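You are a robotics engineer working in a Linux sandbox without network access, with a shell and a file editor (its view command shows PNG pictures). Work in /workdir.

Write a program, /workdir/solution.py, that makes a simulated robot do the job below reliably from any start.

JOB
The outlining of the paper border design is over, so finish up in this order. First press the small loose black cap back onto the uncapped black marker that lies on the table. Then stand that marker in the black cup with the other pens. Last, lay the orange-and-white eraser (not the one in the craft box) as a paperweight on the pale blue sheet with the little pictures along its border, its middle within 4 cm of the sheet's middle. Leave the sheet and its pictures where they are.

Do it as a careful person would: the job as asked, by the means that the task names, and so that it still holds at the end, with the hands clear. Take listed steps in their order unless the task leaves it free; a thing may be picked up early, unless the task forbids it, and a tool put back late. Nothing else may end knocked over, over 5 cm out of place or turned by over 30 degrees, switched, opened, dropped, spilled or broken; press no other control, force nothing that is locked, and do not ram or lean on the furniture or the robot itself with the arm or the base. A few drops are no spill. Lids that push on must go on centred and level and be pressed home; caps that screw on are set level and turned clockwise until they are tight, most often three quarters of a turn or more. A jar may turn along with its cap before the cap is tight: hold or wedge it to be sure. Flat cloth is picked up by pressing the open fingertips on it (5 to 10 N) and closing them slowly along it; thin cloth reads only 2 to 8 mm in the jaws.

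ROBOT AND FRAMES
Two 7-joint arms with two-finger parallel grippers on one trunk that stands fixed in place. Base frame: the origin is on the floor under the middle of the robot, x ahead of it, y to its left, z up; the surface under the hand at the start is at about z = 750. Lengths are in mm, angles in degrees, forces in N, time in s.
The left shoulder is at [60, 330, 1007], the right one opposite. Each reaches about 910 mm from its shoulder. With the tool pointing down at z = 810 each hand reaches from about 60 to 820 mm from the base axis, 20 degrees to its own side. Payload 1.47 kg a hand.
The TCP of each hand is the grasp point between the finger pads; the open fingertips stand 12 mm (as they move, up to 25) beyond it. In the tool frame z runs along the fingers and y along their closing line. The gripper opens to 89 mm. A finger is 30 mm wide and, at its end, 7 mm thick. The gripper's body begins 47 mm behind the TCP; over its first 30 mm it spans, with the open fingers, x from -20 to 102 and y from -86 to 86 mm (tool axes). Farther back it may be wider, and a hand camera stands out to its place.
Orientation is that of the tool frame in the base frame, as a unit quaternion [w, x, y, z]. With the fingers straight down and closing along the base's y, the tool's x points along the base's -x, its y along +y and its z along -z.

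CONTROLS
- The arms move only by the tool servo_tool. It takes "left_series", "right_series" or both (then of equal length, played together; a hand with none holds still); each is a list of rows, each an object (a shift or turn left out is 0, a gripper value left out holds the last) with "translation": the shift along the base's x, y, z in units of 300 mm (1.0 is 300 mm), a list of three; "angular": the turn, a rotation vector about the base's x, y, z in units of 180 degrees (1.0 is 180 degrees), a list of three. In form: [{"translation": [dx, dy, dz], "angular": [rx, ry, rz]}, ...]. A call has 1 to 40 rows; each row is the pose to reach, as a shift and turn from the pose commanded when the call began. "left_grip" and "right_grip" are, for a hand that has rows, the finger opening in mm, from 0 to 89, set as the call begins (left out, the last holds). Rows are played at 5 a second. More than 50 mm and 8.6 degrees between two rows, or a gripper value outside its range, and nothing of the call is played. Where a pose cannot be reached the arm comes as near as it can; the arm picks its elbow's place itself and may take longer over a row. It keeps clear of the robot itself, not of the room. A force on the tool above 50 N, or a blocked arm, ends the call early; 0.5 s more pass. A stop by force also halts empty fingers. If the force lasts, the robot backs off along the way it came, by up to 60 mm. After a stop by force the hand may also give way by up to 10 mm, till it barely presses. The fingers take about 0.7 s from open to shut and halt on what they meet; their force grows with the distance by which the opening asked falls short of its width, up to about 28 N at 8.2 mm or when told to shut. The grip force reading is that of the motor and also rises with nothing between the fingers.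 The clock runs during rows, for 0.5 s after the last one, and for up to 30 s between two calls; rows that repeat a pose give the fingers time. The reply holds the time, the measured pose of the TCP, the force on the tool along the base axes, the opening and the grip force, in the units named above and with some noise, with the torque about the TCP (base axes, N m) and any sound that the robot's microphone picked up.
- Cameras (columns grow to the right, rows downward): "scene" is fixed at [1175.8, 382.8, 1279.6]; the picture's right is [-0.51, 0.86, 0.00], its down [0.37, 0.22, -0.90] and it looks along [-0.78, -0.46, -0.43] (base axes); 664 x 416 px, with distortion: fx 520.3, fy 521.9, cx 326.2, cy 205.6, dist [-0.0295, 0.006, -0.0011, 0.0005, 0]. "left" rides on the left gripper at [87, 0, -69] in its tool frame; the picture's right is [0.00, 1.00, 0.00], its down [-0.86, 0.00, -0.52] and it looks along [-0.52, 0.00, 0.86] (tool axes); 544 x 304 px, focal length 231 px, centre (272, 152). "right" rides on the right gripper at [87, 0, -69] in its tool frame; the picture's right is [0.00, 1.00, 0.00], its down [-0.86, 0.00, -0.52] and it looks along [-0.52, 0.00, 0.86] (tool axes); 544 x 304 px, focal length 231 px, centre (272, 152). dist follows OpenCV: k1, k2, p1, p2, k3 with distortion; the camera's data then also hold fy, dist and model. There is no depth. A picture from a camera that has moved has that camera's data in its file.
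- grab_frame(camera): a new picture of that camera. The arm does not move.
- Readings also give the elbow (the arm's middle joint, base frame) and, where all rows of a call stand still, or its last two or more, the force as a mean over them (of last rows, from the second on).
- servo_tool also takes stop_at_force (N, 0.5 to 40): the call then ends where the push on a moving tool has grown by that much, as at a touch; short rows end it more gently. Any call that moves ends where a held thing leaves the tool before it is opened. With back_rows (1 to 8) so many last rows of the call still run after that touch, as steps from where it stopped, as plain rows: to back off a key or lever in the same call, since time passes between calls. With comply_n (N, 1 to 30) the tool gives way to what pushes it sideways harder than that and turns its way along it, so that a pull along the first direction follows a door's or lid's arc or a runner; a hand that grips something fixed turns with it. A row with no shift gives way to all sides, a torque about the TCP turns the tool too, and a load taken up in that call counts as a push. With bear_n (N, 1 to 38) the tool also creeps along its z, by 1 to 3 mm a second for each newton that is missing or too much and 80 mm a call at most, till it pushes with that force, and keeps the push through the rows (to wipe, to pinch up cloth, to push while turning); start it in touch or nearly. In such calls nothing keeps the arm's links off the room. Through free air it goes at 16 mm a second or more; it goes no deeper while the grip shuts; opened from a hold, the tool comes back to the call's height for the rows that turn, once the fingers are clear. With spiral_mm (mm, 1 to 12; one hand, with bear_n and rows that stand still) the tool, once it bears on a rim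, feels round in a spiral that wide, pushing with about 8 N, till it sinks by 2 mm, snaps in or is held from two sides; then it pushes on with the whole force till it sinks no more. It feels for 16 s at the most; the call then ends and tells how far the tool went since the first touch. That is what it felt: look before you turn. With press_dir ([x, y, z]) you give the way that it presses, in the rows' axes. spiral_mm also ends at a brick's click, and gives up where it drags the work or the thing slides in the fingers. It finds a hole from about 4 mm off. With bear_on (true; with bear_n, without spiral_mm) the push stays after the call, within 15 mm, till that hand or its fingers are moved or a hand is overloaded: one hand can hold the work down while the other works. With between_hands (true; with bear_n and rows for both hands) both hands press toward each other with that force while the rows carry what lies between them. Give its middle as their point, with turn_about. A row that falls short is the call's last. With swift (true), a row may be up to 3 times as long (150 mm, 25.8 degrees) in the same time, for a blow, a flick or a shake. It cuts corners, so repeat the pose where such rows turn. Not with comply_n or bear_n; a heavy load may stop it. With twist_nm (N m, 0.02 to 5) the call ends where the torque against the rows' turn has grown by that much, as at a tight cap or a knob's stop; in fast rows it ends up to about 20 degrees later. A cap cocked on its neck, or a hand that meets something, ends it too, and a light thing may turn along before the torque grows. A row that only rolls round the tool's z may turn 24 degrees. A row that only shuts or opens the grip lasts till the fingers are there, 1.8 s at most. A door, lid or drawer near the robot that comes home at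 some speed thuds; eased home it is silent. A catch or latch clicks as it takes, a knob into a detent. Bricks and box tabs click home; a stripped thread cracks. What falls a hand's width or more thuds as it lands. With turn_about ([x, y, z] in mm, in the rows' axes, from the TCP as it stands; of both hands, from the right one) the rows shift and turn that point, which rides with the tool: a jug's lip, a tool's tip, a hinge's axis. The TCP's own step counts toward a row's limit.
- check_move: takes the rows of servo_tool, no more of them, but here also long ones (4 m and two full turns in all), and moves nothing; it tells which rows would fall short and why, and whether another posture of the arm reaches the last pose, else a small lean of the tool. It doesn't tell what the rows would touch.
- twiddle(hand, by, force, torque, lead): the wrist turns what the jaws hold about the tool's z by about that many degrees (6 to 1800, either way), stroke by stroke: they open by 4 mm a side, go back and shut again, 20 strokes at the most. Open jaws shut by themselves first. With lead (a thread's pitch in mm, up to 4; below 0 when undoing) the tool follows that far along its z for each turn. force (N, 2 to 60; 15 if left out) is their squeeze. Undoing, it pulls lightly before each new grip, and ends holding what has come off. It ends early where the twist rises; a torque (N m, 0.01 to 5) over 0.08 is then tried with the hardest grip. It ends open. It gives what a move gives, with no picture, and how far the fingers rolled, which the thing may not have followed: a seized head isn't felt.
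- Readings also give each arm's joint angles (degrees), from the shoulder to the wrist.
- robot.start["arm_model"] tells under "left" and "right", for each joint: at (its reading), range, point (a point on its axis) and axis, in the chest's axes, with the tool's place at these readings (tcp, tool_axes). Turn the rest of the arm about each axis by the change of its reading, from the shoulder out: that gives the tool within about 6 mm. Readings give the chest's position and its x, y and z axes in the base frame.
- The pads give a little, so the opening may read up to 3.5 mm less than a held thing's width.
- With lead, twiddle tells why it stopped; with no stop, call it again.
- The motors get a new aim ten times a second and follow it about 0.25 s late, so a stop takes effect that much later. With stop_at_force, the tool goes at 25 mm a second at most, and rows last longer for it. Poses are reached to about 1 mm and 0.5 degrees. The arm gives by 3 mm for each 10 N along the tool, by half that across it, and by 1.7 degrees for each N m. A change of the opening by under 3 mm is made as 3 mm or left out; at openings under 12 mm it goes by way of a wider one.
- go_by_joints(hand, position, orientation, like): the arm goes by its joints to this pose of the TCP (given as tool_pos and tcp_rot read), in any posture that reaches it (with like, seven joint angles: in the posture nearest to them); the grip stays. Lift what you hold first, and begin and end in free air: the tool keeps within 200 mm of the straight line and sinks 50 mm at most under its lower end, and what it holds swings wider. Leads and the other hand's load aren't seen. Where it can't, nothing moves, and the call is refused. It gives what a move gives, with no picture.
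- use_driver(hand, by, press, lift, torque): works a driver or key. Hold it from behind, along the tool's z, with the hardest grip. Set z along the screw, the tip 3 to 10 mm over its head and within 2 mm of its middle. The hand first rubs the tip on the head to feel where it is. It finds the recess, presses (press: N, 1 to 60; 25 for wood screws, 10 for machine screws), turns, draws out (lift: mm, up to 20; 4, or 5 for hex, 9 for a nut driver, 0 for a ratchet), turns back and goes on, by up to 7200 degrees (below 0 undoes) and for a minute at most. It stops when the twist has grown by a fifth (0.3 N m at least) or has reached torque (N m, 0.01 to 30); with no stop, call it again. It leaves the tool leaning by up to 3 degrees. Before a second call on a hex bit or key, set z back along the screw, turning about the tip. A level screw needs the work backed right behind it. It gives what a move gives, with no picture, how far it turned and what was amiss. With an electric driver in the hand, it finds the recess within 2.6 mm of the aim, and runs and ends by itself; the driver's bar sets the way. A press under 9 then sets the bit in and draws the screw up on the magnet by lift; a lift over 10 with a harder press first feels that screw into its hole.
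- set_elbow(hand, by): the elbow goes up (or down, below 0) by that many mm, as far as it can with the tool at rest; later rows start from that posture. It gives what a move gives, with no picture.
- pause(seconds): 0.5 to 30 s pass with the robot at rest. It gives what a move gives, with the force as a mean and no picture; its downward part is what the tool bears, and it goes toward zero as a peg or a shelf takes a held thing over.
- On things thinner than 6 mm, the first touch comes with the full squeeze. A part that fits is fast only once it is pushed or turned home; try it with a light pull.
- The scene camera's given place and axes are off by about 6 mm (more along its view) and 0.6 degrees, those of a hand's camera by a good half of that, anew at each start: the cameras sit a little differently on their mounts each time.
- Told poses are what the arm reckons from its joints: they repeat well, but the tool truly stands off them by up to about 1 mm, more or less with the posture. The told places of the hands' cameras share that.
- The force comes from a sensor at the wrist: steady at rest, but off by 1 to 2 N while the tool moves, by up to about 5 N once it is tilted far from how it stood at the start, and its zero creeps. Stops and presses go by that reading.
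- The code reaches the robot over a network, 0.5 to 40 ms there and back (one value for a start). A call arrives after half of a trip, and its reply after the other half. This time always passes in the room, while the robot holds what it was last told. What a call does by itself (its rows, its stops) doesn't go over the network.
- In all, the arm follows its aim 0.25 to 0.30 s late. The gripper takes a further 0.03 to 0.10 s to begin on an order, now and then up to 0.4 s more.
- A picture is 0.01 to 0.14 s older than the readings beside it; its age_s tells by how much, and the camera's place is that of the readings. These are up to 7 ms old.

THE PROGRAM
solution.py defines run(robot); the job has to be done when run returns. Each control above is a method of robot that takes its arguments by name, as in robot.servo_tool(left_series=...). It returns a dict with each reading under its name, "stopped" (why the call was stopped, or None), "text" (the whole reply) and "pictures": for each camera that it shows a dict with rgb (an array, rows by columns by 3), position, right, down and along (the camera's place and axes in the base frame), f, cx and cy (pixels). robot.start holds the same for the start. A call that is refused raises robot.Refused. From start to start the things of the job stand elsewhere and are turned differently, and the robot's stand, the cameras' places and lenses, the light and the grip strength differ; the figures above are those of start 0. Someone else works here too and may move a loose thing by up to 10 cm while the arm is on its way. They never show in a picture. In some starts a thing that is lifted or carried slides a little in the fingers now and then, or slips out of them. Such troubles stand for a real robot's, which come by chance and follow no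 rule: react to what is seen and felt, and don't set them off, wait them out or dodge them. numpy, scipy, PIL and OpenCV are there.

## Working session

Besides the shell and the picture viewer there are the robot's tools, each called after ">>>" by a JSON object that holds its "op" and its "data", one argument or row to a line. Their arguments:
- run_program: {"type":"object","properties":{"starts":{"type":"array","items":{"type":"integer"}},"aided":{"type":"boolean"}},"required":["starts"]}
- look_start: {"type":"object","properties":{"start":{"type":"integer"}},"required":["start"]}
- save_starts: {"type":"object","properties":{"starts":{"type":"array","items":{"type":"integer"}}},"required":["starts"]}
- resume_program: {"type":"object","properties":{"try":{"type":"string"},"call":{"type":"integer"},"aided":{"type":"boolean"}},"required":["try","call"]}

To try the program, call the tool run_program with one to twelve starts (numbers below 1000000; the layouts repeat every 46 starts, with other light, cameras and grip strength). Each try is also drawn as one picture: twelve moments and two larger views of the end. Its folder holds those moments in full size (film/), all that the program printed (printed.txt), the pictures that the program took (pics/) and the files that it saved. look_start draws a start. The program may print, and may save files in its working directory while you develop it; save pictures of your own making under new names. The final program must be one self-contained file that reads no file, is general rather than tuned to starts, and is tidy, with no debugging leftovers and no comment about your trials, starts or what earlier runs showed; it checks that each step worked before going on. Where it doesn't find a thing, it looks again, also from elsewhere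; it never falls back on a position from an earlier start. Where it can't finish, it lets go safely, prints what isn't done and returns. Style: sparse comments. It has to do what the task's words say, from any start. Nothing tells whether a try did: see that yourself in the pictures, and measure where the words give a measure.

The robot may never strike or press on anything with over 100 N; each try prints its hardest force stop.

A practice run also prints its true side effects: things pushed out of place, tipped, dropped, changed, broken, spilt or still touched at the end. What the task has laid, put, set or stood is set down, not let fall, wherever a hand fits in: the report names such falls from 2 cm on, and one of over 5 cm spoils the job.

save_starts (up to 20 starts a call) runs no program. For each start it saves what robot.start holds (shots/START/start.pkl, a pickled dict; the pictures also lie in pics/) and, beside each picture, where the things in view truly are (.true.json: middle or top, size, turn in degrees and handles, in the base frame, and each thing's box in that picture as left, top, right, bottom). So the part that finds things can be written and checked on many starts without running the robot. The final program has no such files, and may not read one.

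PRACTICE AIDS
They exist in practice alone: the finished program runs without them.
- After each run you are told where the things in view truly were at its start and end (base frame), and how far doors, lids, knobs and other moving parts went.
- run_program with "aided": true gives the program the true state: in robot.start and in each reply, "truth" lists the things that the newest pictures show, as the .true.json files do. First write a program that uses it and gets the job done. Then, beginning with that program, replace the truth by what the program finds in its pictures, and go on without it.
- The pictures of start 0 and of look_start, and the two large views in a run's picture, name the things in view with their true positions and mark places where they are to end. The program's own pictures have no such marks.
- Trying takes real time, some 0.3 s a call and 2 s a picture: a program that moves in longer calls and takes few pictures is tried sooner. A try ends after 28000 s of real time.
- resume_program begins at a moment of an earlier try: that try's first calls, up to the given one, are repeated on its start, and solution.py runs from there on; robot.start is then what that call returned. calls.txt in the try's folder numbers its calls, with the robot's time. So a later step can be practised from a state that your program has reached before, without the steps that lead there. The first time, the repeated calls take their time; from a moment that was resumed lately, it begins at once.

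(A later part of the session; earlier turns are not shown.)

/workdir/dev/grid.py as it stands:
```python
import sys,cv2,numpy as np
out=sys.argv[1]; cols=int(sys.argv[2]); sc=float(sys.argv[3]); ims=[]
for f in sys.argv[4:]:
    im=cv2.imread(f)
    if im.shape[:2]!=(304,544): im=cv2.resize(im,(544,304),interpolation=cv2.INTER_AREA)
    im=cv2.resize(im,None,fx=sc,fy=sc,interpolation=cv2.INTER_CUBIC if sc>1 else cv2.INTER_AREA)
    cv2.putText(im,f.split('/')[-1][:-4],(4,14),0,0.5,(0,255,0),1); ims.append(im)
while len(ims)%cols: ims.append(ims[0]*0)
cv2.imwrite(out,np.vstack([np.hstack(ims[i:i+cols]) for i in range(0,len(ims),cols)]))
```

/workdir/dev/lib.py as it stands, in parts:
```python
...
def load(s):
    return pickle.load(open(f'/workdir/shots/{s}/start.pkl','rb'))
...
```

View /workdir/pics/g.png

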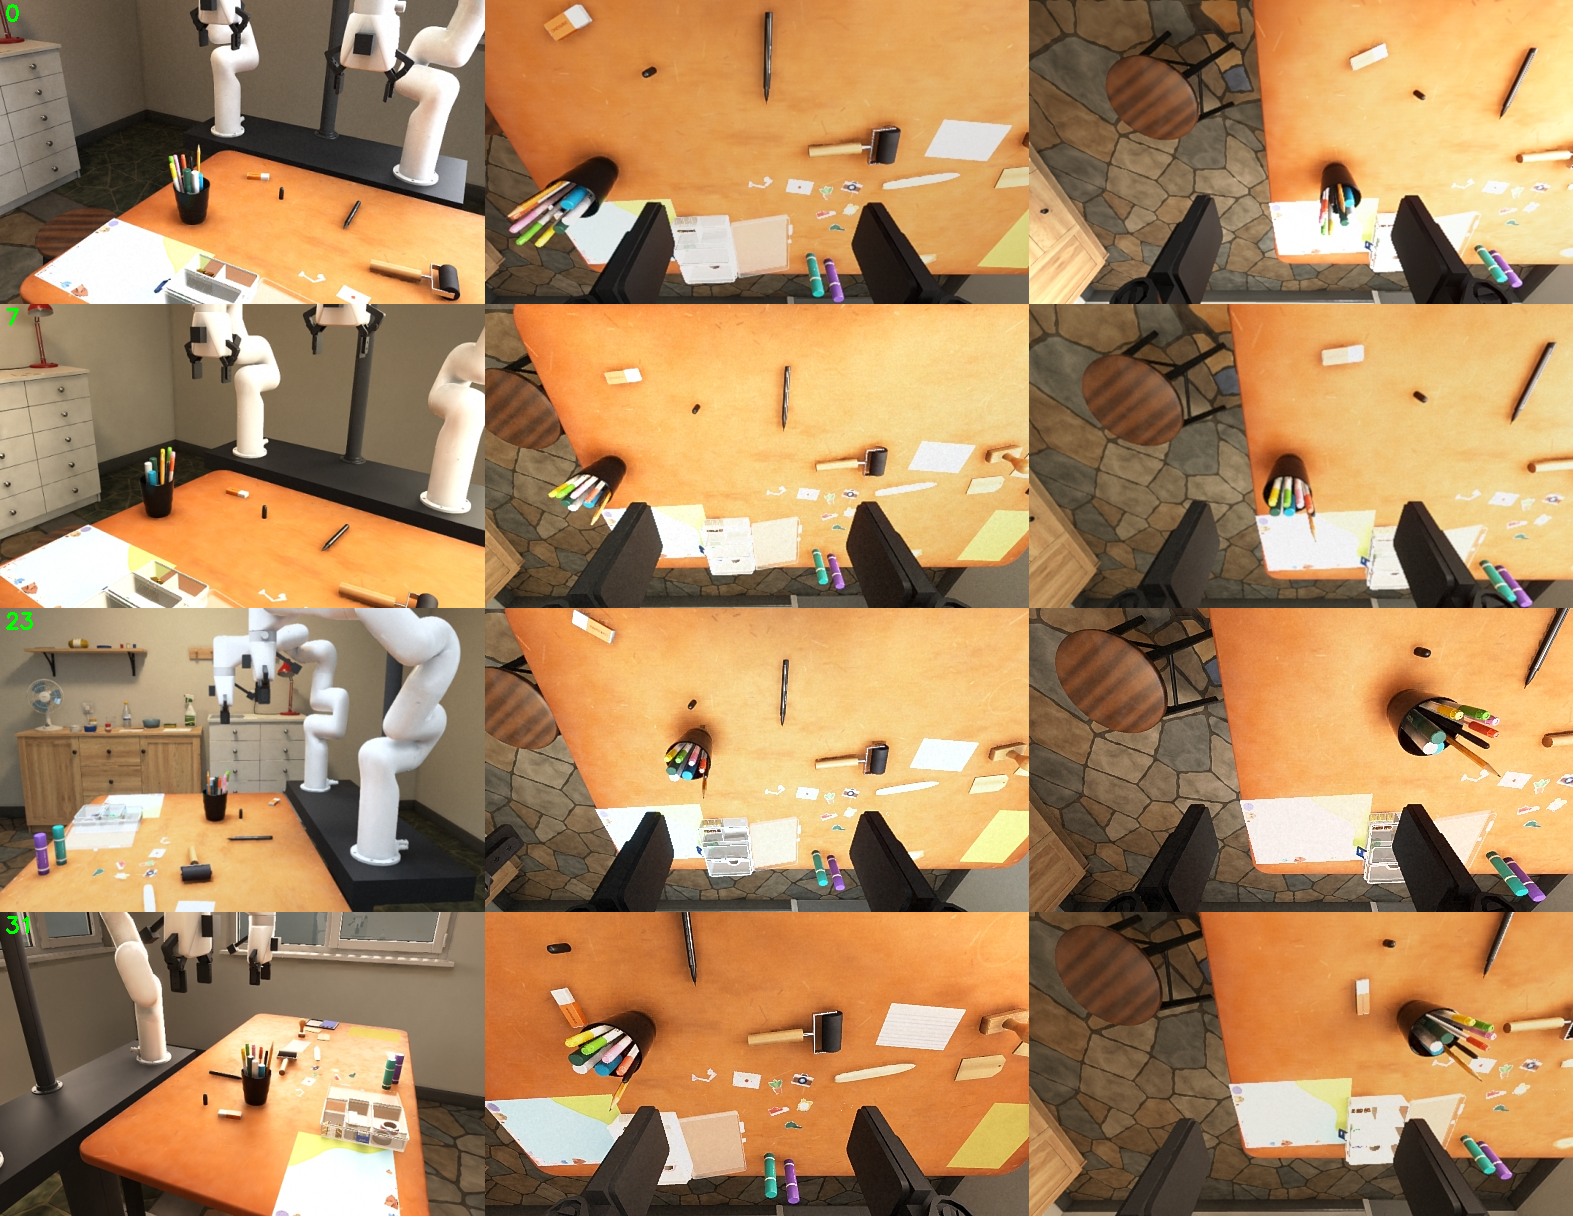

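```bash
cd /workdir && R=runs/007_start18/pics && python dev/grid.py pics/g.png 3 1 $R/004_left.png $R/006_left.png $R/008_left.png $R/013_left.png $R/015_left.png $R/023_right.png $R/025_right.png $R/028_right.png $R/030_right.png $R/032_right.png $R/036_left.png $R/037_right.png $R/044_left.png $R/045_right.png $R/073_left.png
```

```text
(no output)
```

View /workdir/pics/g.png

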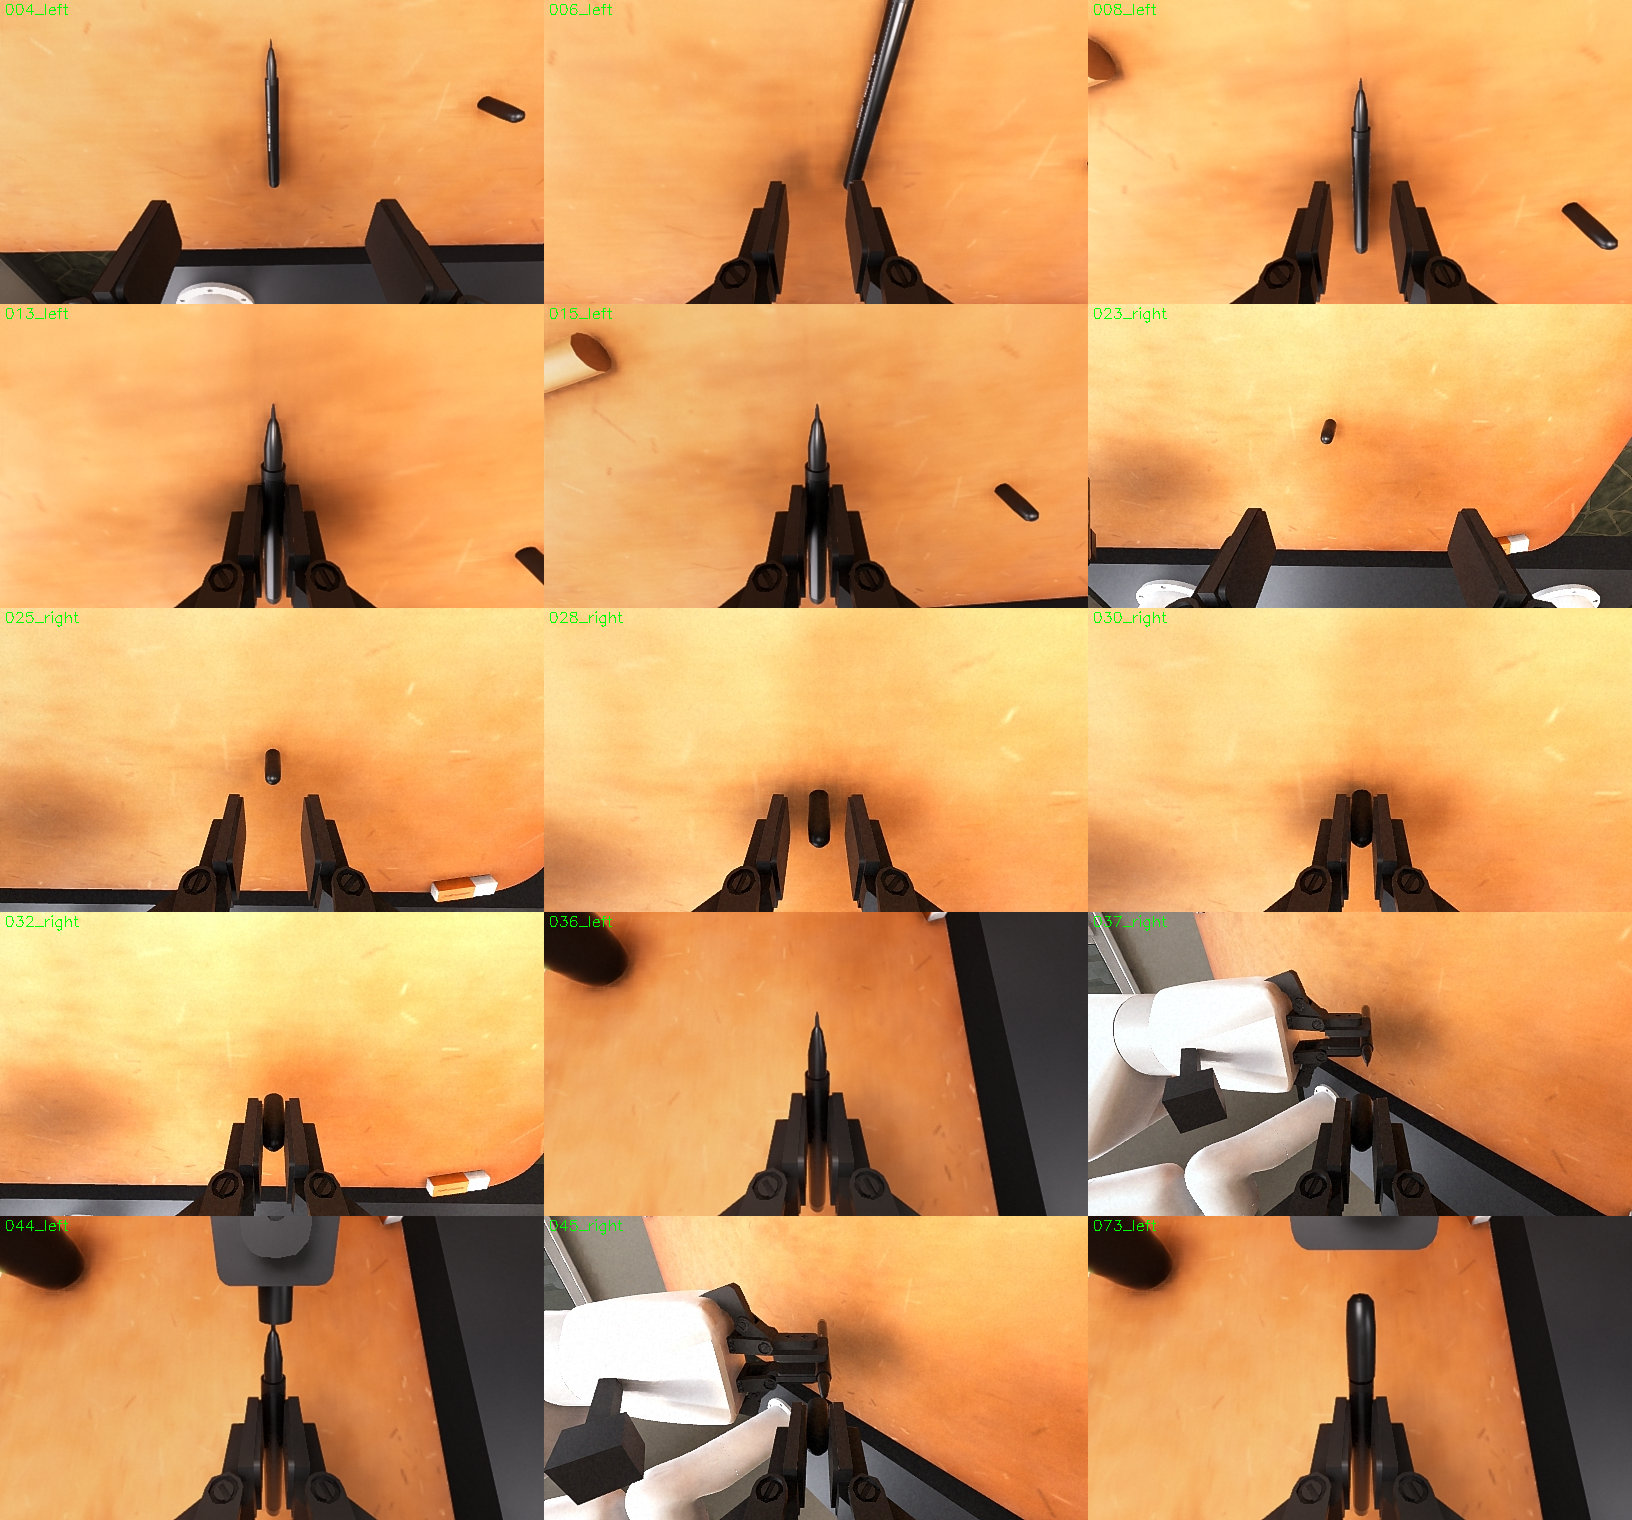

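```bash
cd /workdir && cat > dev/zoom.py <<'E'
import sys,cv2,numpy as np
# zoom.py out scale file x0 y0 x1 y1 [file ...]
out=sys.argv[1]; sc=int(sys.argv[2]); a=sys.argv[3:]; ims=[]
for i in range(0,len(a),5):
    im=cv2.imread(a[i]); x0,y0,x1,y1=map(int,a[i+1:i+5])
    c=(255*(im[y0:y1,x0:x1]/255.)**0.6).astype(np.uint8)
    c=cv2.resize(c,None,fx=sc,fy=sc,interpolation=cv2.INTER_CUBIC)
    for x in range((x0+9)//10*10,x1,10):
        cv2.line(c,((x-x0)*sc+sc//2,0),((x-x0)*sc+sc//2,6),(255,0,0)); 
        if x%20==0: cv2.putText(c,str(x),((x-x0)*sc-8,18),0,0.35,(255,0,0))
    for y in range((y0+9)//10*10,y1,10):
        cv2.line(c,(0,(y-y0)*sc+sc//2),(6,(y-y0)*sc+sc//2),(255,0,0)); cv2.putText(c,str(y),(8,(y-y0)*sc+6),0,0.35,(255,0,0))
    ims.append(c)
H=max(i.shape[0] for i in ims)
cv2.imwrite(out,np.hstack([np.pad(i,((0,H-i.shape[0]),(0,4),(0,0))) for i in ims]))
E
R=runs/007_start18/pics; python dev/zoom.py pics/g.png 5 $R/008_left.png 170 70 300 304 $R/015_left.png 230 90 316 304 $R/073_left.png 230 60 316 260; cat $R/008_left.json
```

```text
{"position": [547.9, 184.1, 880.3], "right": [-0.1389, -0.9903, -0.0027], "down": [-0.847, 0.1174, 0.5185], "along": [-0.5132, 0.0742, -0.8551], "f": 231.3, "cx": 272.0, "cy": 152.0, "age_s": 0.023}
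```

View /workdir/pics/g.png

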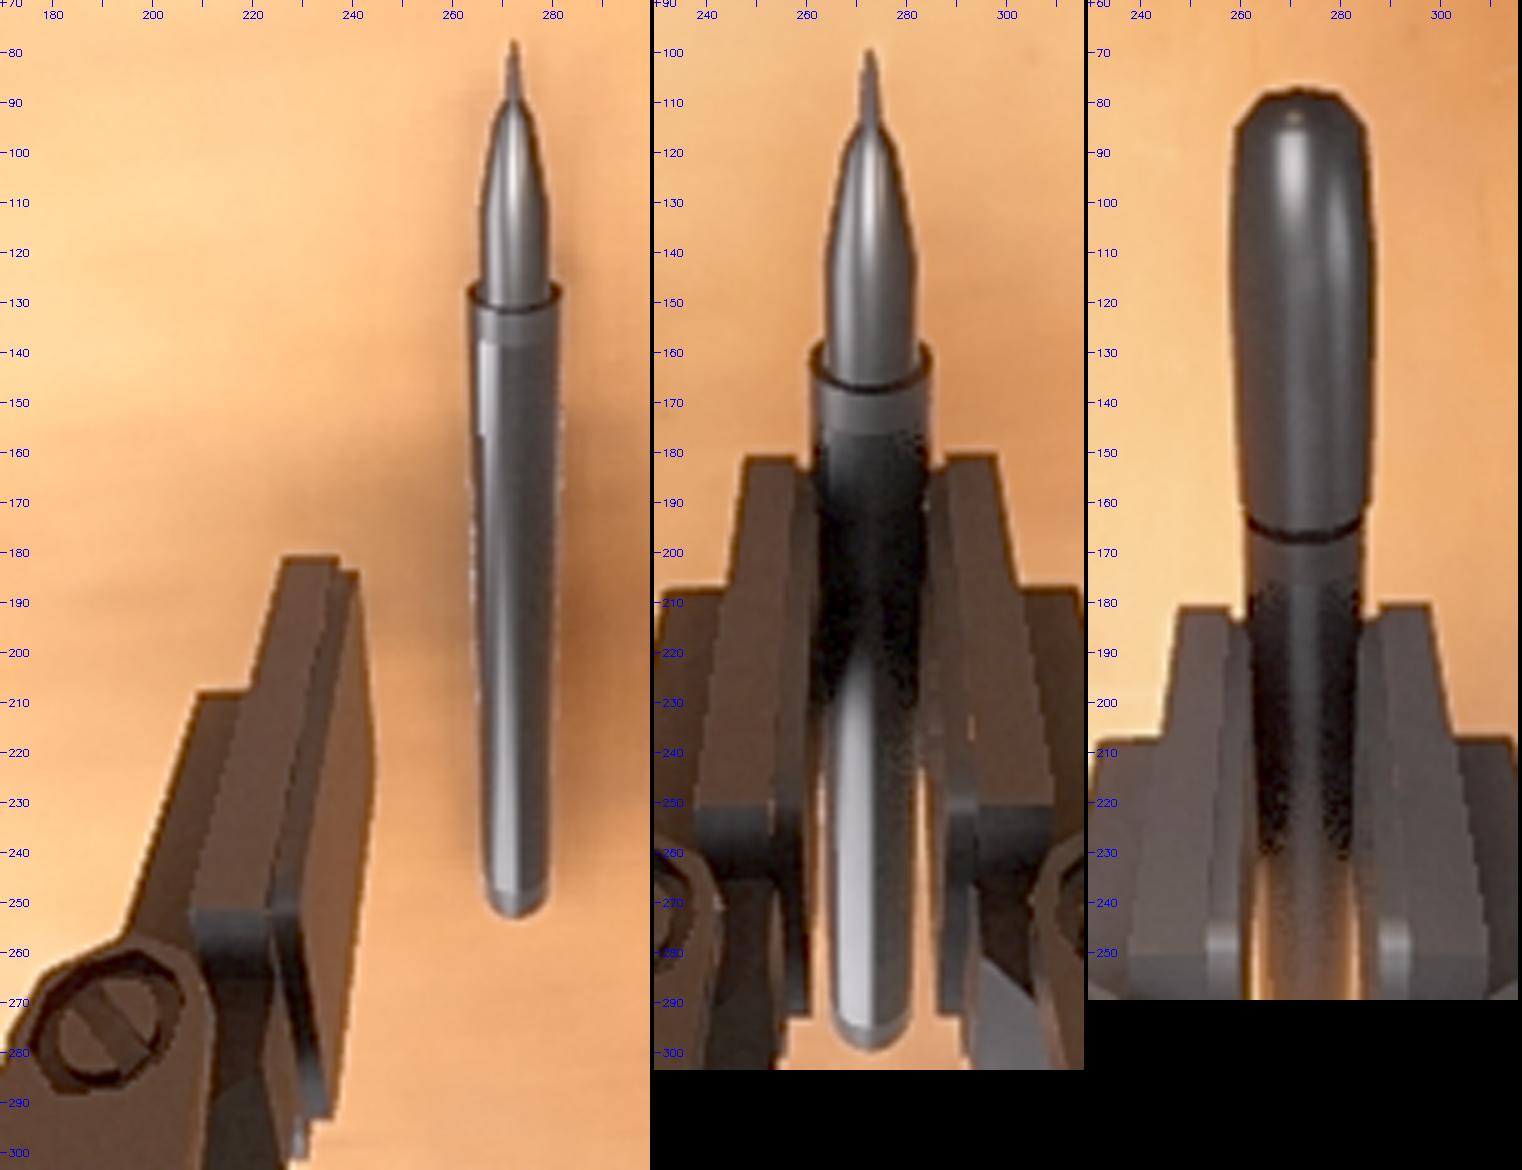

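```bash
cd /workdir && cat > dev/core.py <<'E'
import itertools

import cv2
import numpy as np
from scipy.spatial.transform import Rotation

TABLE = 750.0
X, Y, Z = np.eye(3)


def shift(x=0.0, y=0.0, z=0.0):
    pose = np.eye(4)
    pose[:3, 3] = x, y, z
    return pose


def spin(vector):
    pose = np.eye(4)
    pose[:3, :3] = Rotation.from_rotvec(vector, degrees=True).as_matrix()
    return pose


def carry(pose, points):
    return np.asarray(points, float) @ pose[:3, :3].T + pose[:3, 3]


def box(xs, ys, zs):
    return np.array(list(itertools.product(xs, ys, zs)), float)


def lathe(*profile):
    """Points of a round body along x, from (x, radius) pairs."""
    angles = np.radians(np.arange(0, 360, 15))
    return np.array([(x, r * np.cos(a), r * np.sin(a)) for x, r in profile for a in angles])


def finger_tip(opening):
    return np.sqrt(55 ** 2 - (opening / 2 - 9) ** 2) - 30


class View:
    def __init__(self, picture, offset=np.zeros(3)):
        self.rgb = picture['rgb'].astype(np.float32)
        self.warmth = self.rgb[..., 0] - 0.5 * self.rgb[..., 2]
        self.value = self.rgb.max(2)
        self.axes = np.array([picture['right'], picture['down'], picture['along']], float)
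        self.eye = np.array(picture['position'], float) + offset
        self.f = picture['f']
        self.centre = np.array([picture['cx'], picture['cy']]) - 0.5
        self.open = np.ones(self.value.shape, np.float32)

    def project(self, points):
        local = (points - self.eye) @ self.axes.T
        return self.f * local[..., :2] / np.maximum(local[..., 2:], 5) + self.centre

    def sample(self, image, pixels):
        flat = pixels.reshape(-1, 2).astype(np.float32)
        grid = np.resize(flat, (len(flat) // 1000 + 1, 1000, 2))
        found = cv2.remap(image, grid, None, cv2.INTER_LINEAR, borderMode=cv2.BORDER_CONSTANT)
        return found.reshape(-1, *image.shape[2:])[:len(flat)].reshape(pixels.shape[:-1] + image.shape[2:])

    def hide(self, parts, pose, grow=3):
        mask = np.zeros(self.open.shape, np.uint8)
        for part in parts:
            cv2.fillConvexPoly(mask, cv2.convexHull(self.project(carry(pose, part)).round().astype(np.int32)), 1)
        self.open[cv2.dilate(mask, np.ones((2 * grow + 1,) * 2, np.uint8)) > 0] = 0

    def outline(self, parts, pose, step=2.0):
        """Points of a body that lie on its outline, and the outline's normals in the picture."""
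        hulls = []
        for part in parts:
            pixels = self.project(carry(pose, part))
            order = cv2.convexHull(pixels.astype(np.float32), returnPoints=False)[:, 0]
            sides = np.roll(pixels[order], -1, 0) - pixels[order]
            lengths = np.linalg.norm(sides, axis=1) + 1e-9
            hulls.append((part[order], pixels[order], sides[:, ::-1] * [1, -1] / lengths[:, None], lengths))
        points, normals = [], []
        for hull in hulls:
            corners, _, outward, lengths = hull
            ends = np.cumsum(lengths)
            at = np.arange(step / 2, ends[-1], max(step, ends[-1] / 300))
            side = np.searchsorted(ends, at)
            rest = ((ends[side] - at) / lengths[side])[:, None]
            found = rest * corners[side] + (1 - rest) * np.roll(corners, -1, 0)[side]
            beside = self.project(carry(pose, found)) + outward[side]
            keep = np.ones(len(found), bool)
            for other in hulls:
                if other is not hull:
                    keep &= (beside @ other[2].T - (other[1] * other[2]).sum(1)).max(1) > 0
            points.append(found[keep])
            normals.append(outward[side][keep])
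        return np.vstack(points), np.vstack(normals)

    def edges(self, pixels, normals, reach, dark):
        """Distance along each normal to the best edge, and its contrast."""
        steps = np.arange(-reach - 1.5, reach + 1.6, 0.5)
        line = self.sample(self.warmth if dark else self.rgb, pixels[:, None] + normals[:, None] * steps[:, None])
        rise = line[:, 4:] - line[:, :-4]
        if not dark:
            rise = np.linalg.norm(rise, axis=2)
        best = 1 + np.argmax(rise[:, 1:-1] * (1 - 0.3 * np.abs(steps[3:-3]) / reach), axis=1)
        before, peak, after = (rise[np.arange(len(rise)), best + k] for k in (-1, 0, 1))
        between = np.clip((before - after) / np.minimum(2 * (before - 2 * peak + after), -1e-3), -1, 1)
        return steps[best + 2] + 0.5 * between, peak


def fit(views, parts, start, freedom, dark=True, reaches=(7, 5, 3, 2, 2)):
    """Lays a body's outline on the pictures' edges. Gives its pose, the share of its outline
    that is in view, and the share of that which meets an edge."""
    def pose_at(x):
        x = x * freedom
        return start @ shift(*x[:3]) @ spin(x[3:])

    x = np.zeros(6)
    for reach in reaches:
        pose, nudged = pose_at(x), [pose_at(x + step) for step in 0.01 * np.eye(6)]
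        slopes, gaps, contrasts, total = [], [], [], 0
        for view in views:
            points, normals = view.outline(parts, pose)
            total += len(points)
            shown = view.sample(view.open, view.project(carry(pose, points)) + normals) > 0.9
            points, normals = points[shown], normals[shown]
            pixels = view.project(carry(pose, points))
            gap, contrast = view.edges(pixels, normals, reach, dark)
            slopes.append(np.column_stack(
                [100 * ((view.project(carry(p, points)) - pixels) * normals).sum(1) for p in nudged]))
            gaps.append(gap)
            contrasts.append(contrast)
        slope, gap = np.vstack(slopes), np.concatenate(gaps)
        if len(gap) < 8:
            return start, 0.0, 0.0, None
        sharp = np.clip(np.concatenate(contrasts) / (20 if dark else 12) - 1, 0, 1)
        step, miss = np.zeros(6), 0 * gap
        for _ in range(4):
            weight = sharp / (1 + (3 * miss / reach) ** 2) ** 2
            step = np.linalg.solve(slope.T @ (weight[:, None] * slope) + np.eye(6), slope.T @ (weight * gap) - x)
            miss = gap - slope @ step
        x = x + step
    return pose_at(x), len(gap) / total, float(np.mean(sharp * np.exp(-(miss / 1.2) ** 2))), (miss,sharp)
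E
cat > dev/vis.py <<'E'
import sys; sys.path.insert(0,'/workdir/dev')
import numpy as np, cv2, json, pickle
from scipy.spatial.transform import Rotation
def P(rep,h):
    q=rep[h+'_tcp_rot']; T=np.eye(4); T[:3,:3]=Rotation.from_quat([*q[1:],q[0]]).as_matrix(); T[:3,3]=rep[h+'_tool_pos']; return T
def pic(path):
    d=json.load(open(path[:-4]+'.json')); d['rgb']=cv2.imread(path)[:,:,::-1].copy(); return d
def draw(view,items,crop=None,sc=4,gamma=0.7):
    im=(255*(view.rgb[:,:,::-1]/255)**gamma).astype(np.uint8).copy()
    im[view.open<0.5]=im[view.open<0.5]*0.7+np.array([60,0,0])
    x0,y0,x1,y1=crop or (0,0,im.shape[1],im.shape[0])
    im=cv2.resize(im[y0:y1,x0:x1],None,fx=sc,fy=sc,interpolation=cv2.INTER_CUBIC)
    for parts,T in items:
        p,n=view.outline(parts,T); px=view.project(p@T[:3,:3].T+T[:3,3])
        for u,v in px: cv2.circle(im,(int((u-x0+.5)*sc),int((v-y0+.5)*sc)),1 if sc>2 else 0,(0,255,0),-1)
    return im
def hs(ims):
    H=max(i.shape[0] for i in ims); return np.hstack([np.pad(i,((0,H-i.shape[0]),(0,4),(0,0))) for i in ims])
def vs(ims):
    W=max(i.shape[1] for i in ims); return np.vstack([np.pad(i,((0,4),(0,W-i.shape[1]),(0,0))) for i in ims])
def grid(ims,c): return vs([hs(ims[i:i+c]) for i in range(0,len(ims),c)])
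E
cat > dev/f1.py <<'E'
from vis import *; from core import *; from lib import *
from scipy.optimize import minimize
np.set_printoptions(suppress=True,precision=2,linewidth=200)
def plate(hx,y0,y1,z0,z1,r):
    a=np.radians([0,30,60,90]); xz=[(s*(hx-r+r*np.cos(t)),z1-r+r*np.sin(t)) for s in(1,-1) for t in a]+[(hx,z0),(-hx,z0)]
    return np.array([(x,y,z) for x,z in xz for y in(y0,y1)])
def fingers(w,q):
    hx,t,dz,r,hp,dzp,tp,y0,hb,tb,zb=q
    tip=finger_tip(w); out=[]
    for s in(1,-1):
        out+=[plate(hx,s*(w/2+tp),s*(w/2+t),tip-36,tip+dz,r),plate(hp,s*(w/2+y0),s*(w/2+tp),tip-36,tip+dzp,r),box((-hb,hb),(s*(w/2+t),s*(w/2+tb)),(tip-36,tip-zb))]
    return out
q0=np.array([15.5,7,0,3,14.7,-0.7,2,0,10,12,11])
D=[]
for s in range(60):
    st=load(s)
    for h in('left','right'): D.append((View(st['pictures'][h]),P(st,h),st[h+'_gripper_width']))
def F(v,T,w,q):
    v.open[:]=1; v.hide([box((-30,30),(-90,90),(finger_tip(w)-28,finger_tip(w)-60))*[1,1,1]][:0],T)
    v.open[262:]=0
    return fit([v],fingers(w,q),T,np.array([5,5,5,0,0,0]),reaches=(10,6,3,2,2))
if __name__=='__main__':
    R=[F(*d,q0) for d in D]
    S=np.array([(np.linalg.inv(d[1])@r[0])[:3,3] for d,r in zip(D,R)]); print(S.mean(0),S.std(0),np.percentile([r[2] for r in R],[0,10,50,90]))
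    ims=[draw(D[i][0],[(fingers(D[i][2],q0),R[i][0])],(90,185,450,304),4) for i in(0,14,62)]
    cv2.imwrite('/workdir/pics/g.png',vs(ims))
E
cd dev && python f1.py
```

```text
[ 0.37  0.17 -0.9 ] [2.62 2.3  3.81] [0.24 0.65 0.81 0.9 ]
```

View /workdir/pics/g.png

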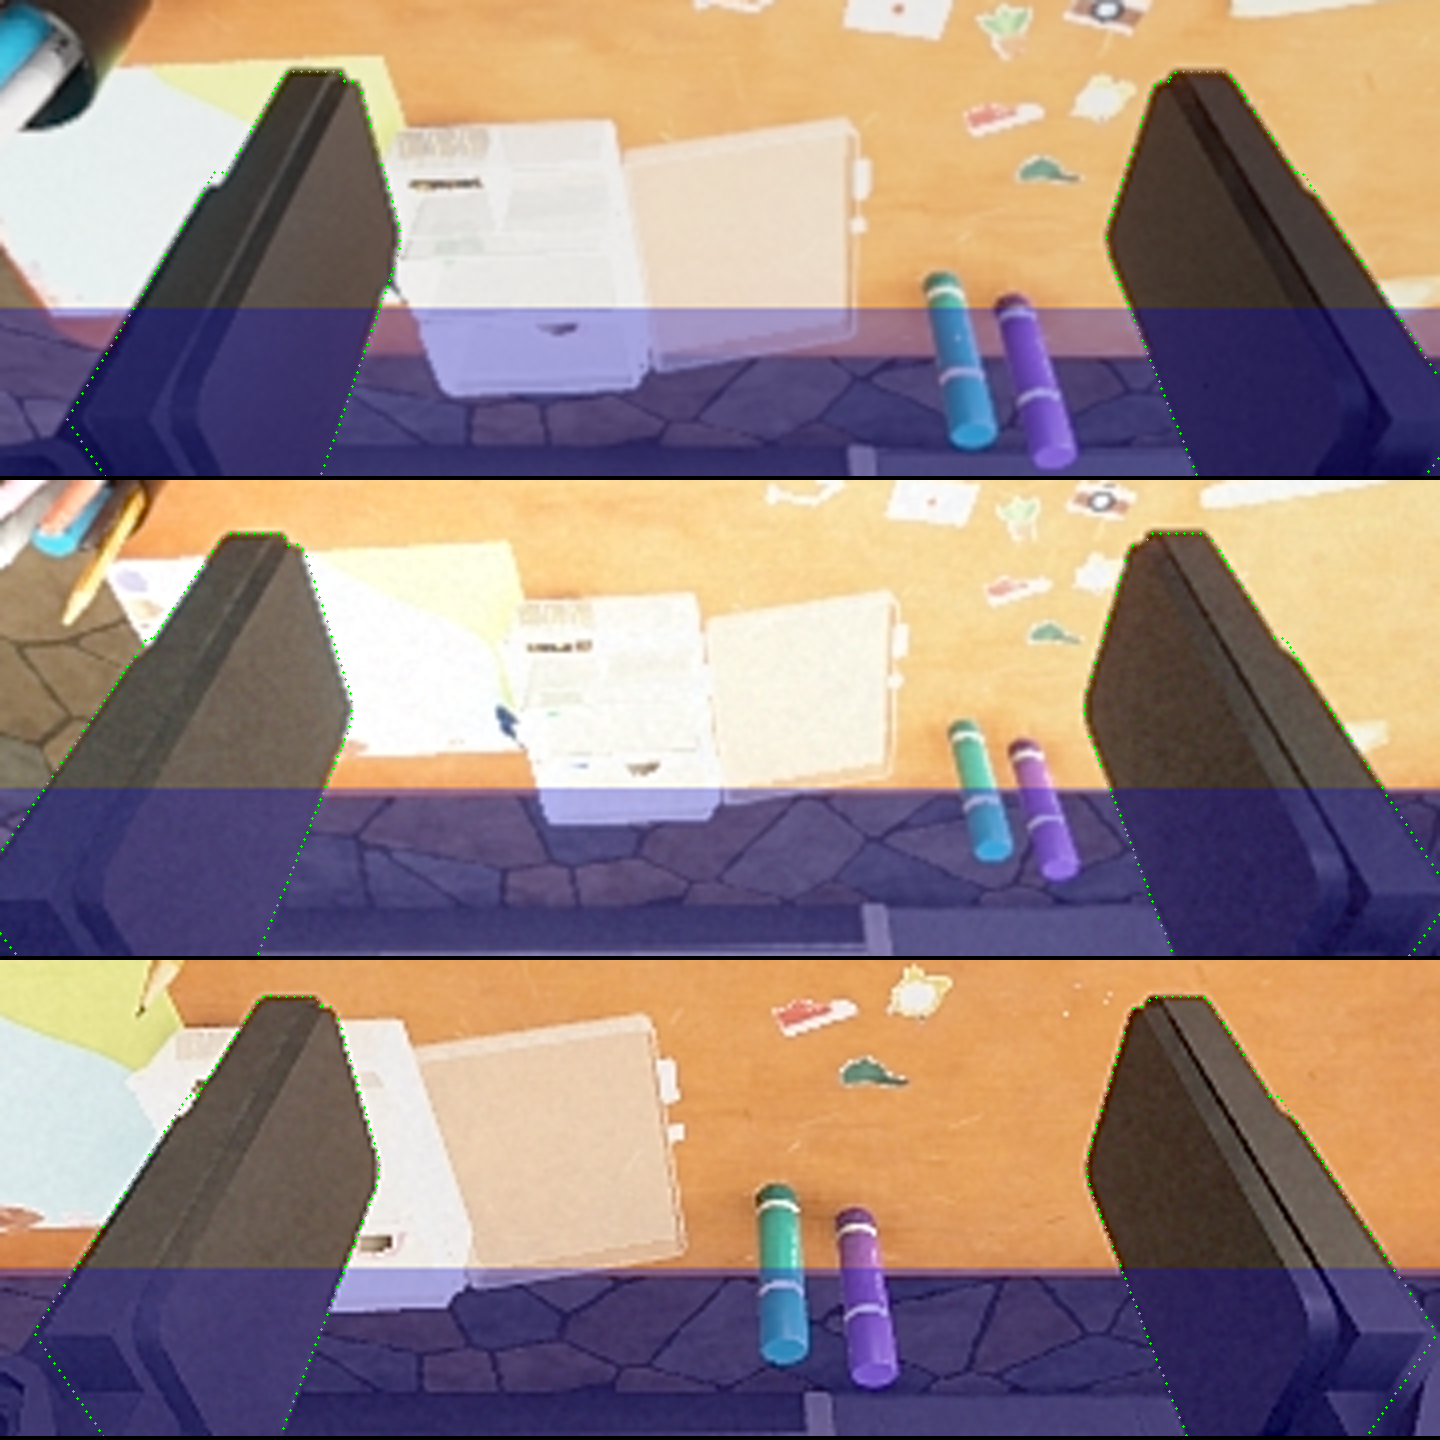

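```bash
cd /workdir/dev && cat > f2.py <<'E'
from f1 import *
L={}
for s in(0,10,18):
    try: L[s]=pickle.load(open(f'/workdir/runs/007_start{s}/log.pkl','rb'))
    except Exception as e: print(s,e)
E2=[]
for s,l in L.items():
    for i,(n,c,r,ps,last) in enumerate(l):
        if c=='scene': continue
        w=last[c+'_gripper_width']
        if 25<w<35 and i<9: E2.append((View(r['pictures'][c]),P(last,c),w,s,c))
print(len(E2))
use=D[0:60:2]+[e[:3] for e in E2]
def cost(q,pr=False):
    tot=0;n=0
    for v,T,w in use:
        v.open[262:]=0
        k=(id(v)); 
        r=fit([v],fingers(w,q),init.get(k,T),np.array([5,5,5,0,0,0]),reaches=(10,6,3,2,2) if k not in init else (2,))
        init.setdefault(k,r[0]); m,s=r[3]; tot+=(s*np.minimum(m**2,1.5)).sum(); n+=s.sum()
    return tot/n
init={}
q=q0.copy(); c=cost(q); print(c)
for st in(0.6,0.3,0.3,0.15):
    for i in (0,1,2,3,4,5,6,8,9,10):
        for sg in(1,-1):
            while True:
                p=q.copy(); p[i]+=sg*st; d=cost(p)
                if d<c-1e-4: q,c=p,d
                else: break
    print(st,c,q,flush=True)
R=[F(*d,q) for d in D]
S=np.array([(np.linalg.inv(d[1])@r[0])[:3,3] for d,r in zip(D,R)]); print(S.mean(0),S.std(0),np.percentile([r[2] for r in R],[0,10,50,90]))
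for v,T,w,s,c in E2:
    r=F(v,T,w,q); print(s,c,w,(np.linalg.inv(T)@r[0])[:3,3],round(r[2],2),'open:',S[2*s+(c=='right')],round(R[2*s+(c=='right')][2],2))
E
time python f2.py
```

```text
12
0.2898906437532364
0.6 0.24507166884352957 [15.5  7.   0.6  3.6 14.7 -0.7  2.   0.  10.  12.  13.4]
0.3 0.22876645144551863 [15.2  7.   0.6  3.3 14.7 -0.7  2.   0.  10.  12.  13.1]
0.3 0.22876645144551863 [15.2  7.   0.6  3.3 14.7 -0.7  2.   0.  10.  12.  13.1]
0.15 0.20655875716194283 [15.35  6.85  0.6   3.3  14.7  -0.7   2.    0.    9.85 12.15 13.1 ]
[ 0.51  0.18 -0.99] [2.63 2.3  3.84] [0.24 0.67 0.84 0.93]
0 left 30.0 [ 1.18  2.56 -5.8 ] 0.78 open: [ 0.14  3.85 -4.83] 0.93
0 left 30.0 [ 1.03  2.55 -5.74] 0.79 open: [ 0.14  3.85 -4.83] 0.93
0 right 30.0 [0.22 3.73 0.1 ] 0.79 open: [-1.94  2.31  1.87] 0.84
0 right 30.0 [-0.03  3.7   0.4 ] 0.78 open: [-1.94  2.31  1.87] 0.84
10 left 29.6 [-5.45 -2.62  6.94] 0.7 open: [-6.99 -0.96  8.76] 0.84
10 left 29.6 [-5.41 -2.54  6.98] 0.77 open: [-6.99 -0.96  8.76] 0.84
10 right 29.9 [ 0.28 -0.38  1.6 ] 0.74 open: [-2.31 -0.66  2.39] 0.77
10 right 29.9 [-0.11 -0.14  1.26] 0.73 open: [-2.31 -0.66  2.39] 0.77
18 left 29.6 [ 5.74  1.63 -9.15] 0.75 open: [ 4.24 -0.02 -7.47] 0.83
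18 left 29.6 [ 5.7   1.45 -9.01] 0.8 open: [ 4.24 -0.02 -7.47] 0.83
18 right 30.4 [-2.59 -0.22 -4.19] 0.78 open: [-1.92  1.36 -2.84] 0.8
18 right 30.4 [-2.61  0.14 -3.75] 0.77 open: [-1.92  1.36 -2.84] 0.8
real	0m15.937s
user	0m15.324s
sys	0m0.731s
```

```bash
cd /workdir/dev && cat > f3.py <<'E'
from f1 import *
q=np.array([15.35,6.85,0.6,3.3,14.7,-0.7,2,0,9.85,12.15,13.1])
ims=[]
for s in(0,10,18):
    l=pickle.load(open(f'/workdir/runs/007_start{s}/log.pkl','rb')); st=load(s)
    for h in('left','right'):
        items=[(st['pictures'][h],st)]+[(r['pictures'][c],last) for n,c,r,ps,last in l[:11] if c==h]
        for p,rep in items:
            T=P(rep,h); v=View(p); w=rep[h+'_gripper_width']
            r=F(v,T,w,q)
            print(s,h,w,T[:3,:3].T@(v.eye-T[:3,3]),(T[:3,:3].T@v.axes[2])*100,(T[:3,:3].T@v.axes[0])*100,'fit',(np.linalg.inv(T)@r[0])[:3,3],round(r[2],2),p['age_s'])
            if s==10 and h=='left': ims.append(draw(v,[(fingers(w,q),r[0])],(140,160,400,304),3))
cv2.imwrite('/workdir/pics/g.png',grid(ims,2))
E
python f3.py
```

```text
0 left 88.9 [ 86.6   0.5 -69.6] [-51.62   0.11  85.64] [  0.13 100.    -0.04] fit [ 0.14  3.85 -4.83] 0.93 0.021
0 left 88.9 [ 86.86  -0.83 -69.27] [-51.7    0.12  85.6 ] [  0.21 100.    -0.02] fit [ 0.4   2.57 -4.56] 0.76 0.02
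0 left 30.0 [ 86.94  -0.74 -69.32] [-51.87   0.12  85.5 ] [  0.05 100.    -0.12] fit [ 1.18  2.56 -5.8 ] 0.78 0.019
0 left 30.0 [ 86.74  -0.77 -69.43] [-51.76   0.06  85.57] [  0.22 100.     0.05] fit [ 1.03  2.55 -5.74] 0.79 0.014
0 left 11.0 [ 87.24  -0.4  -69.33] [-51.76  -0.04  85.57] [  0.04 100.     0.07] fit [ 2.96  2.69 -7.12] 0.36 0.029
0 left 11.0 [ 86.74  -0.3  -69.63] [-51.79  -0.02  85.54] [  0.04 100.     0.05] fit [ 2.24  2.76 -7.28] 0.42 0.015
0 left 11.0 [ 86.37  -0.24 -69.62] [-51.66   0.11  85.63] [  0.18 100.    -0.03] fit [ 1.83  2.99 -7.  ] 0.43 0.028
0 right 88.9 [ 86.1  -0.8 -69.3] [-51.65   0.02  85.63] [  0.1  100.     0.04] fit [-1.94  2.31  1.87] 0.84 0.039
0 right 88.9 [ 86.97   0.41 -69.47] [-51.77   0.04  85.55] [  0.13 100.     0.03] fit [-1.23  3.54  1.54] 0.74 0.037
0 right 30.0 [ 87.     0.69 -69.4 ] [-51.78   0.04  85.55] [  0.06 100.    -0.01] fit [0.22 3.73 0.1 ] 0.79 0.022
0 right 30.0 [ 86.8    0.69 -69.2 ] [-51.78   0.03  85.56] [  0.05 100.     0.  ] fit [-0.03  3.7   0.4 ] 0.78 0.042
0 right 12.5 [ 87.3   0.6 -69.4] [-51.78   0.02  85.55] [  0.06 100.     0.01] fit [ 1.07  3.52 -0.75] 0.5 0.042
0 right 12.5 [ 87.     0.59 -69.5 ] [-51.75   0.01  85.56] [  0.03 100.     0.01] fit [ 0.62  3.51 -0.68] 0.55 0.037
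10 left 88.7 [ 84.73   0.87 -65.43] [-51.82   0.05  85.53] [ -0.05 100.    -0.08] fit [-6.99 -0.96  8.76] 0.84 0.04
10 left 88.7 [ 84.78  -0.69 -65.67] [-51.76   0.12  85.56] [  0.1  100.    -0.08] fit [-6.87 -2.32  8.84] 0.73 0.043
10 left 29.6 [ 84.4   -0.89 -65.5 ] [-51.75   0.01  85.57] [ -0.   100.    -0.01] fit [-5.45 -2.62  6.94] 0.7 0.028
10 left 29.6 [ 84.59  -0.73 -65.76] [-51.71   0.    85.59] [ -0.02 100.    -0.02] fit [-5.41 -2.54  6.98] 0.77 0.025
10 left 10.7 [ 84.78  -1.01 -65.76] [-51.82   0.02  85.53] [  0.1  100.     0.05] fit [-4.19 -2.59  5.56] 0.39 0.017
10 left 10.7 [ 84.49  -0.7  -65.76] [-51.8    0.06  85.54] [  0.14 100.     0.02] fit [-4.68 -2.23  5.72] 0.35 0.036
10 left 10.7 [ 84.1    0.13 -66.41] [-51.77  -0.1   85.56] [ -0.1  100.     0.05] fit [-5.09 -1.66  5.21] 0.48 0.028
10 right 88.7 [ 85.9   -0.48 -69.4 ] [-51.69   0.18  85.61] [  0.12 100.    -0.15] fit [-2.31 -0.66  2.39] 0.77 0.035
10 right 88.7 [ 87.48   0.75 -69.35] [-51.72  -0.14  85.58] [ -0.05 100.     0.14] fit [-0.76  0.08  2.52] 0.7 0.029
10 right 29.9 [ 87.65   0.19 -69.13] [-51.73  -0.07  85.58] [  0.1  100.     0.15] fit [ 0.28 -0.38  1.6 ] 0.74 0.047
10 right 29.9 [ 87.25   0.38 -69.43] [-51.78  -0.05  85.55] [  0.09 100.     0.1 ] fit [-0.11 -0.14  1.26] 0.73 0.035
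10 right 12.5 [ 87.35   0.38 -69.53] [-51.78  -0.05  85.55] [  0.09 100.     0.11] fit [ 0.92 -0.06 -0.15] 0.47 0.047
10 right 12.5 [ 87.45   0.59 -69.43] [-51.72  -0.04  85.59] [  0.1 100.    0.1] fit [1.1  0.15 0.01] 0.48 0.033
18 left 88.7 [ 86.9   -0.73 -69.6 ] [-51.71   0.04  85.6 ] [ -0.1  100.    -0.11] fit [ 4.24 -0.02 -7.47] 0.83 0.04
18 left 88.7 [ 86.59   0.73 -69.28] [-51.76  -0.08  85.57] [  0.07 100.     0.15] fit [ 4.02  1.44 -7.13] 0.65 0.029
18 left 29.6 [ 86.84   0.81 -69.43] [-51.75   0.02  85.57] [  0.17 100.     0.08] fit [ 5.74  1.63 -9.15] 0.75 0.026
18 left 29.6 [ 86.73   0.75 -69.59] [-51.67  -0.02  85.62] [  0.07 100.     0.08] fit [ 5.7   1.45 -9.01] 0.8 0.023
18 left 10.7 [ 86.85   0.64 -69.51] [-51.78  -0.    85.55] [  0.1  100.     0.05] fit [  6.72   1.37 -10.35] 0.41 0.055
18 left 10.7 [ 86.79   0.95 -69.71] [-51.78  -0.    85.55] [  0.11 100.     0.06] fit [  6.48   1.68 -10.3 ] 0.45 0.052
18 left 10.7 [ 87.3   -0.02 -69.06] [-51.7  -0.1  85.6] [  0.   100.     0.12] fit [ 7.11  0.61 -9.68] 0.47 0.029
18 right 88.7 [ 87.34   0.52 -69.43] [-51.72   0.09  85.59] [  0.03 100.    -0.08] fit [-1.92  1.36 -2.84] 0.8 0.05
18 right 88.7 [ 85.56  -0.71 -69.65] [-51.61  -0.12  85.66] [  0.14 100.     0.22] fit [-3.59  0.04 -3.18] 0.75 0.053
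18 right 30.4 [ 85.56  -0.81 -69.55] [-51.61  -0.23  85.65] [ -0.04 100.     0.24] fit [-2.59 -0.22 -4.19] 0.78 0.04
18 right 30.4 [ 85.66  -0.65 -69.15] [-51.66  -0.07  85.62] [  0.   100.     0.08] fit [-2.61  0.14 -3.75] 0.77 0.036
18 right 12.5 [ 85.65  -0.55 -69.15] [-51.65  -0.08  85.63] [  0.   100.     0.09] fit [-1.22  0.11 -5.37] 0.46 0.042
18 right 12.5 [ 85.95  -0.64 -69.85] [-51.64  -0.05  85.64] [  0.03 100.     0.08] fit [-1.05  0.05 -5.92] 0.5 0.03
```

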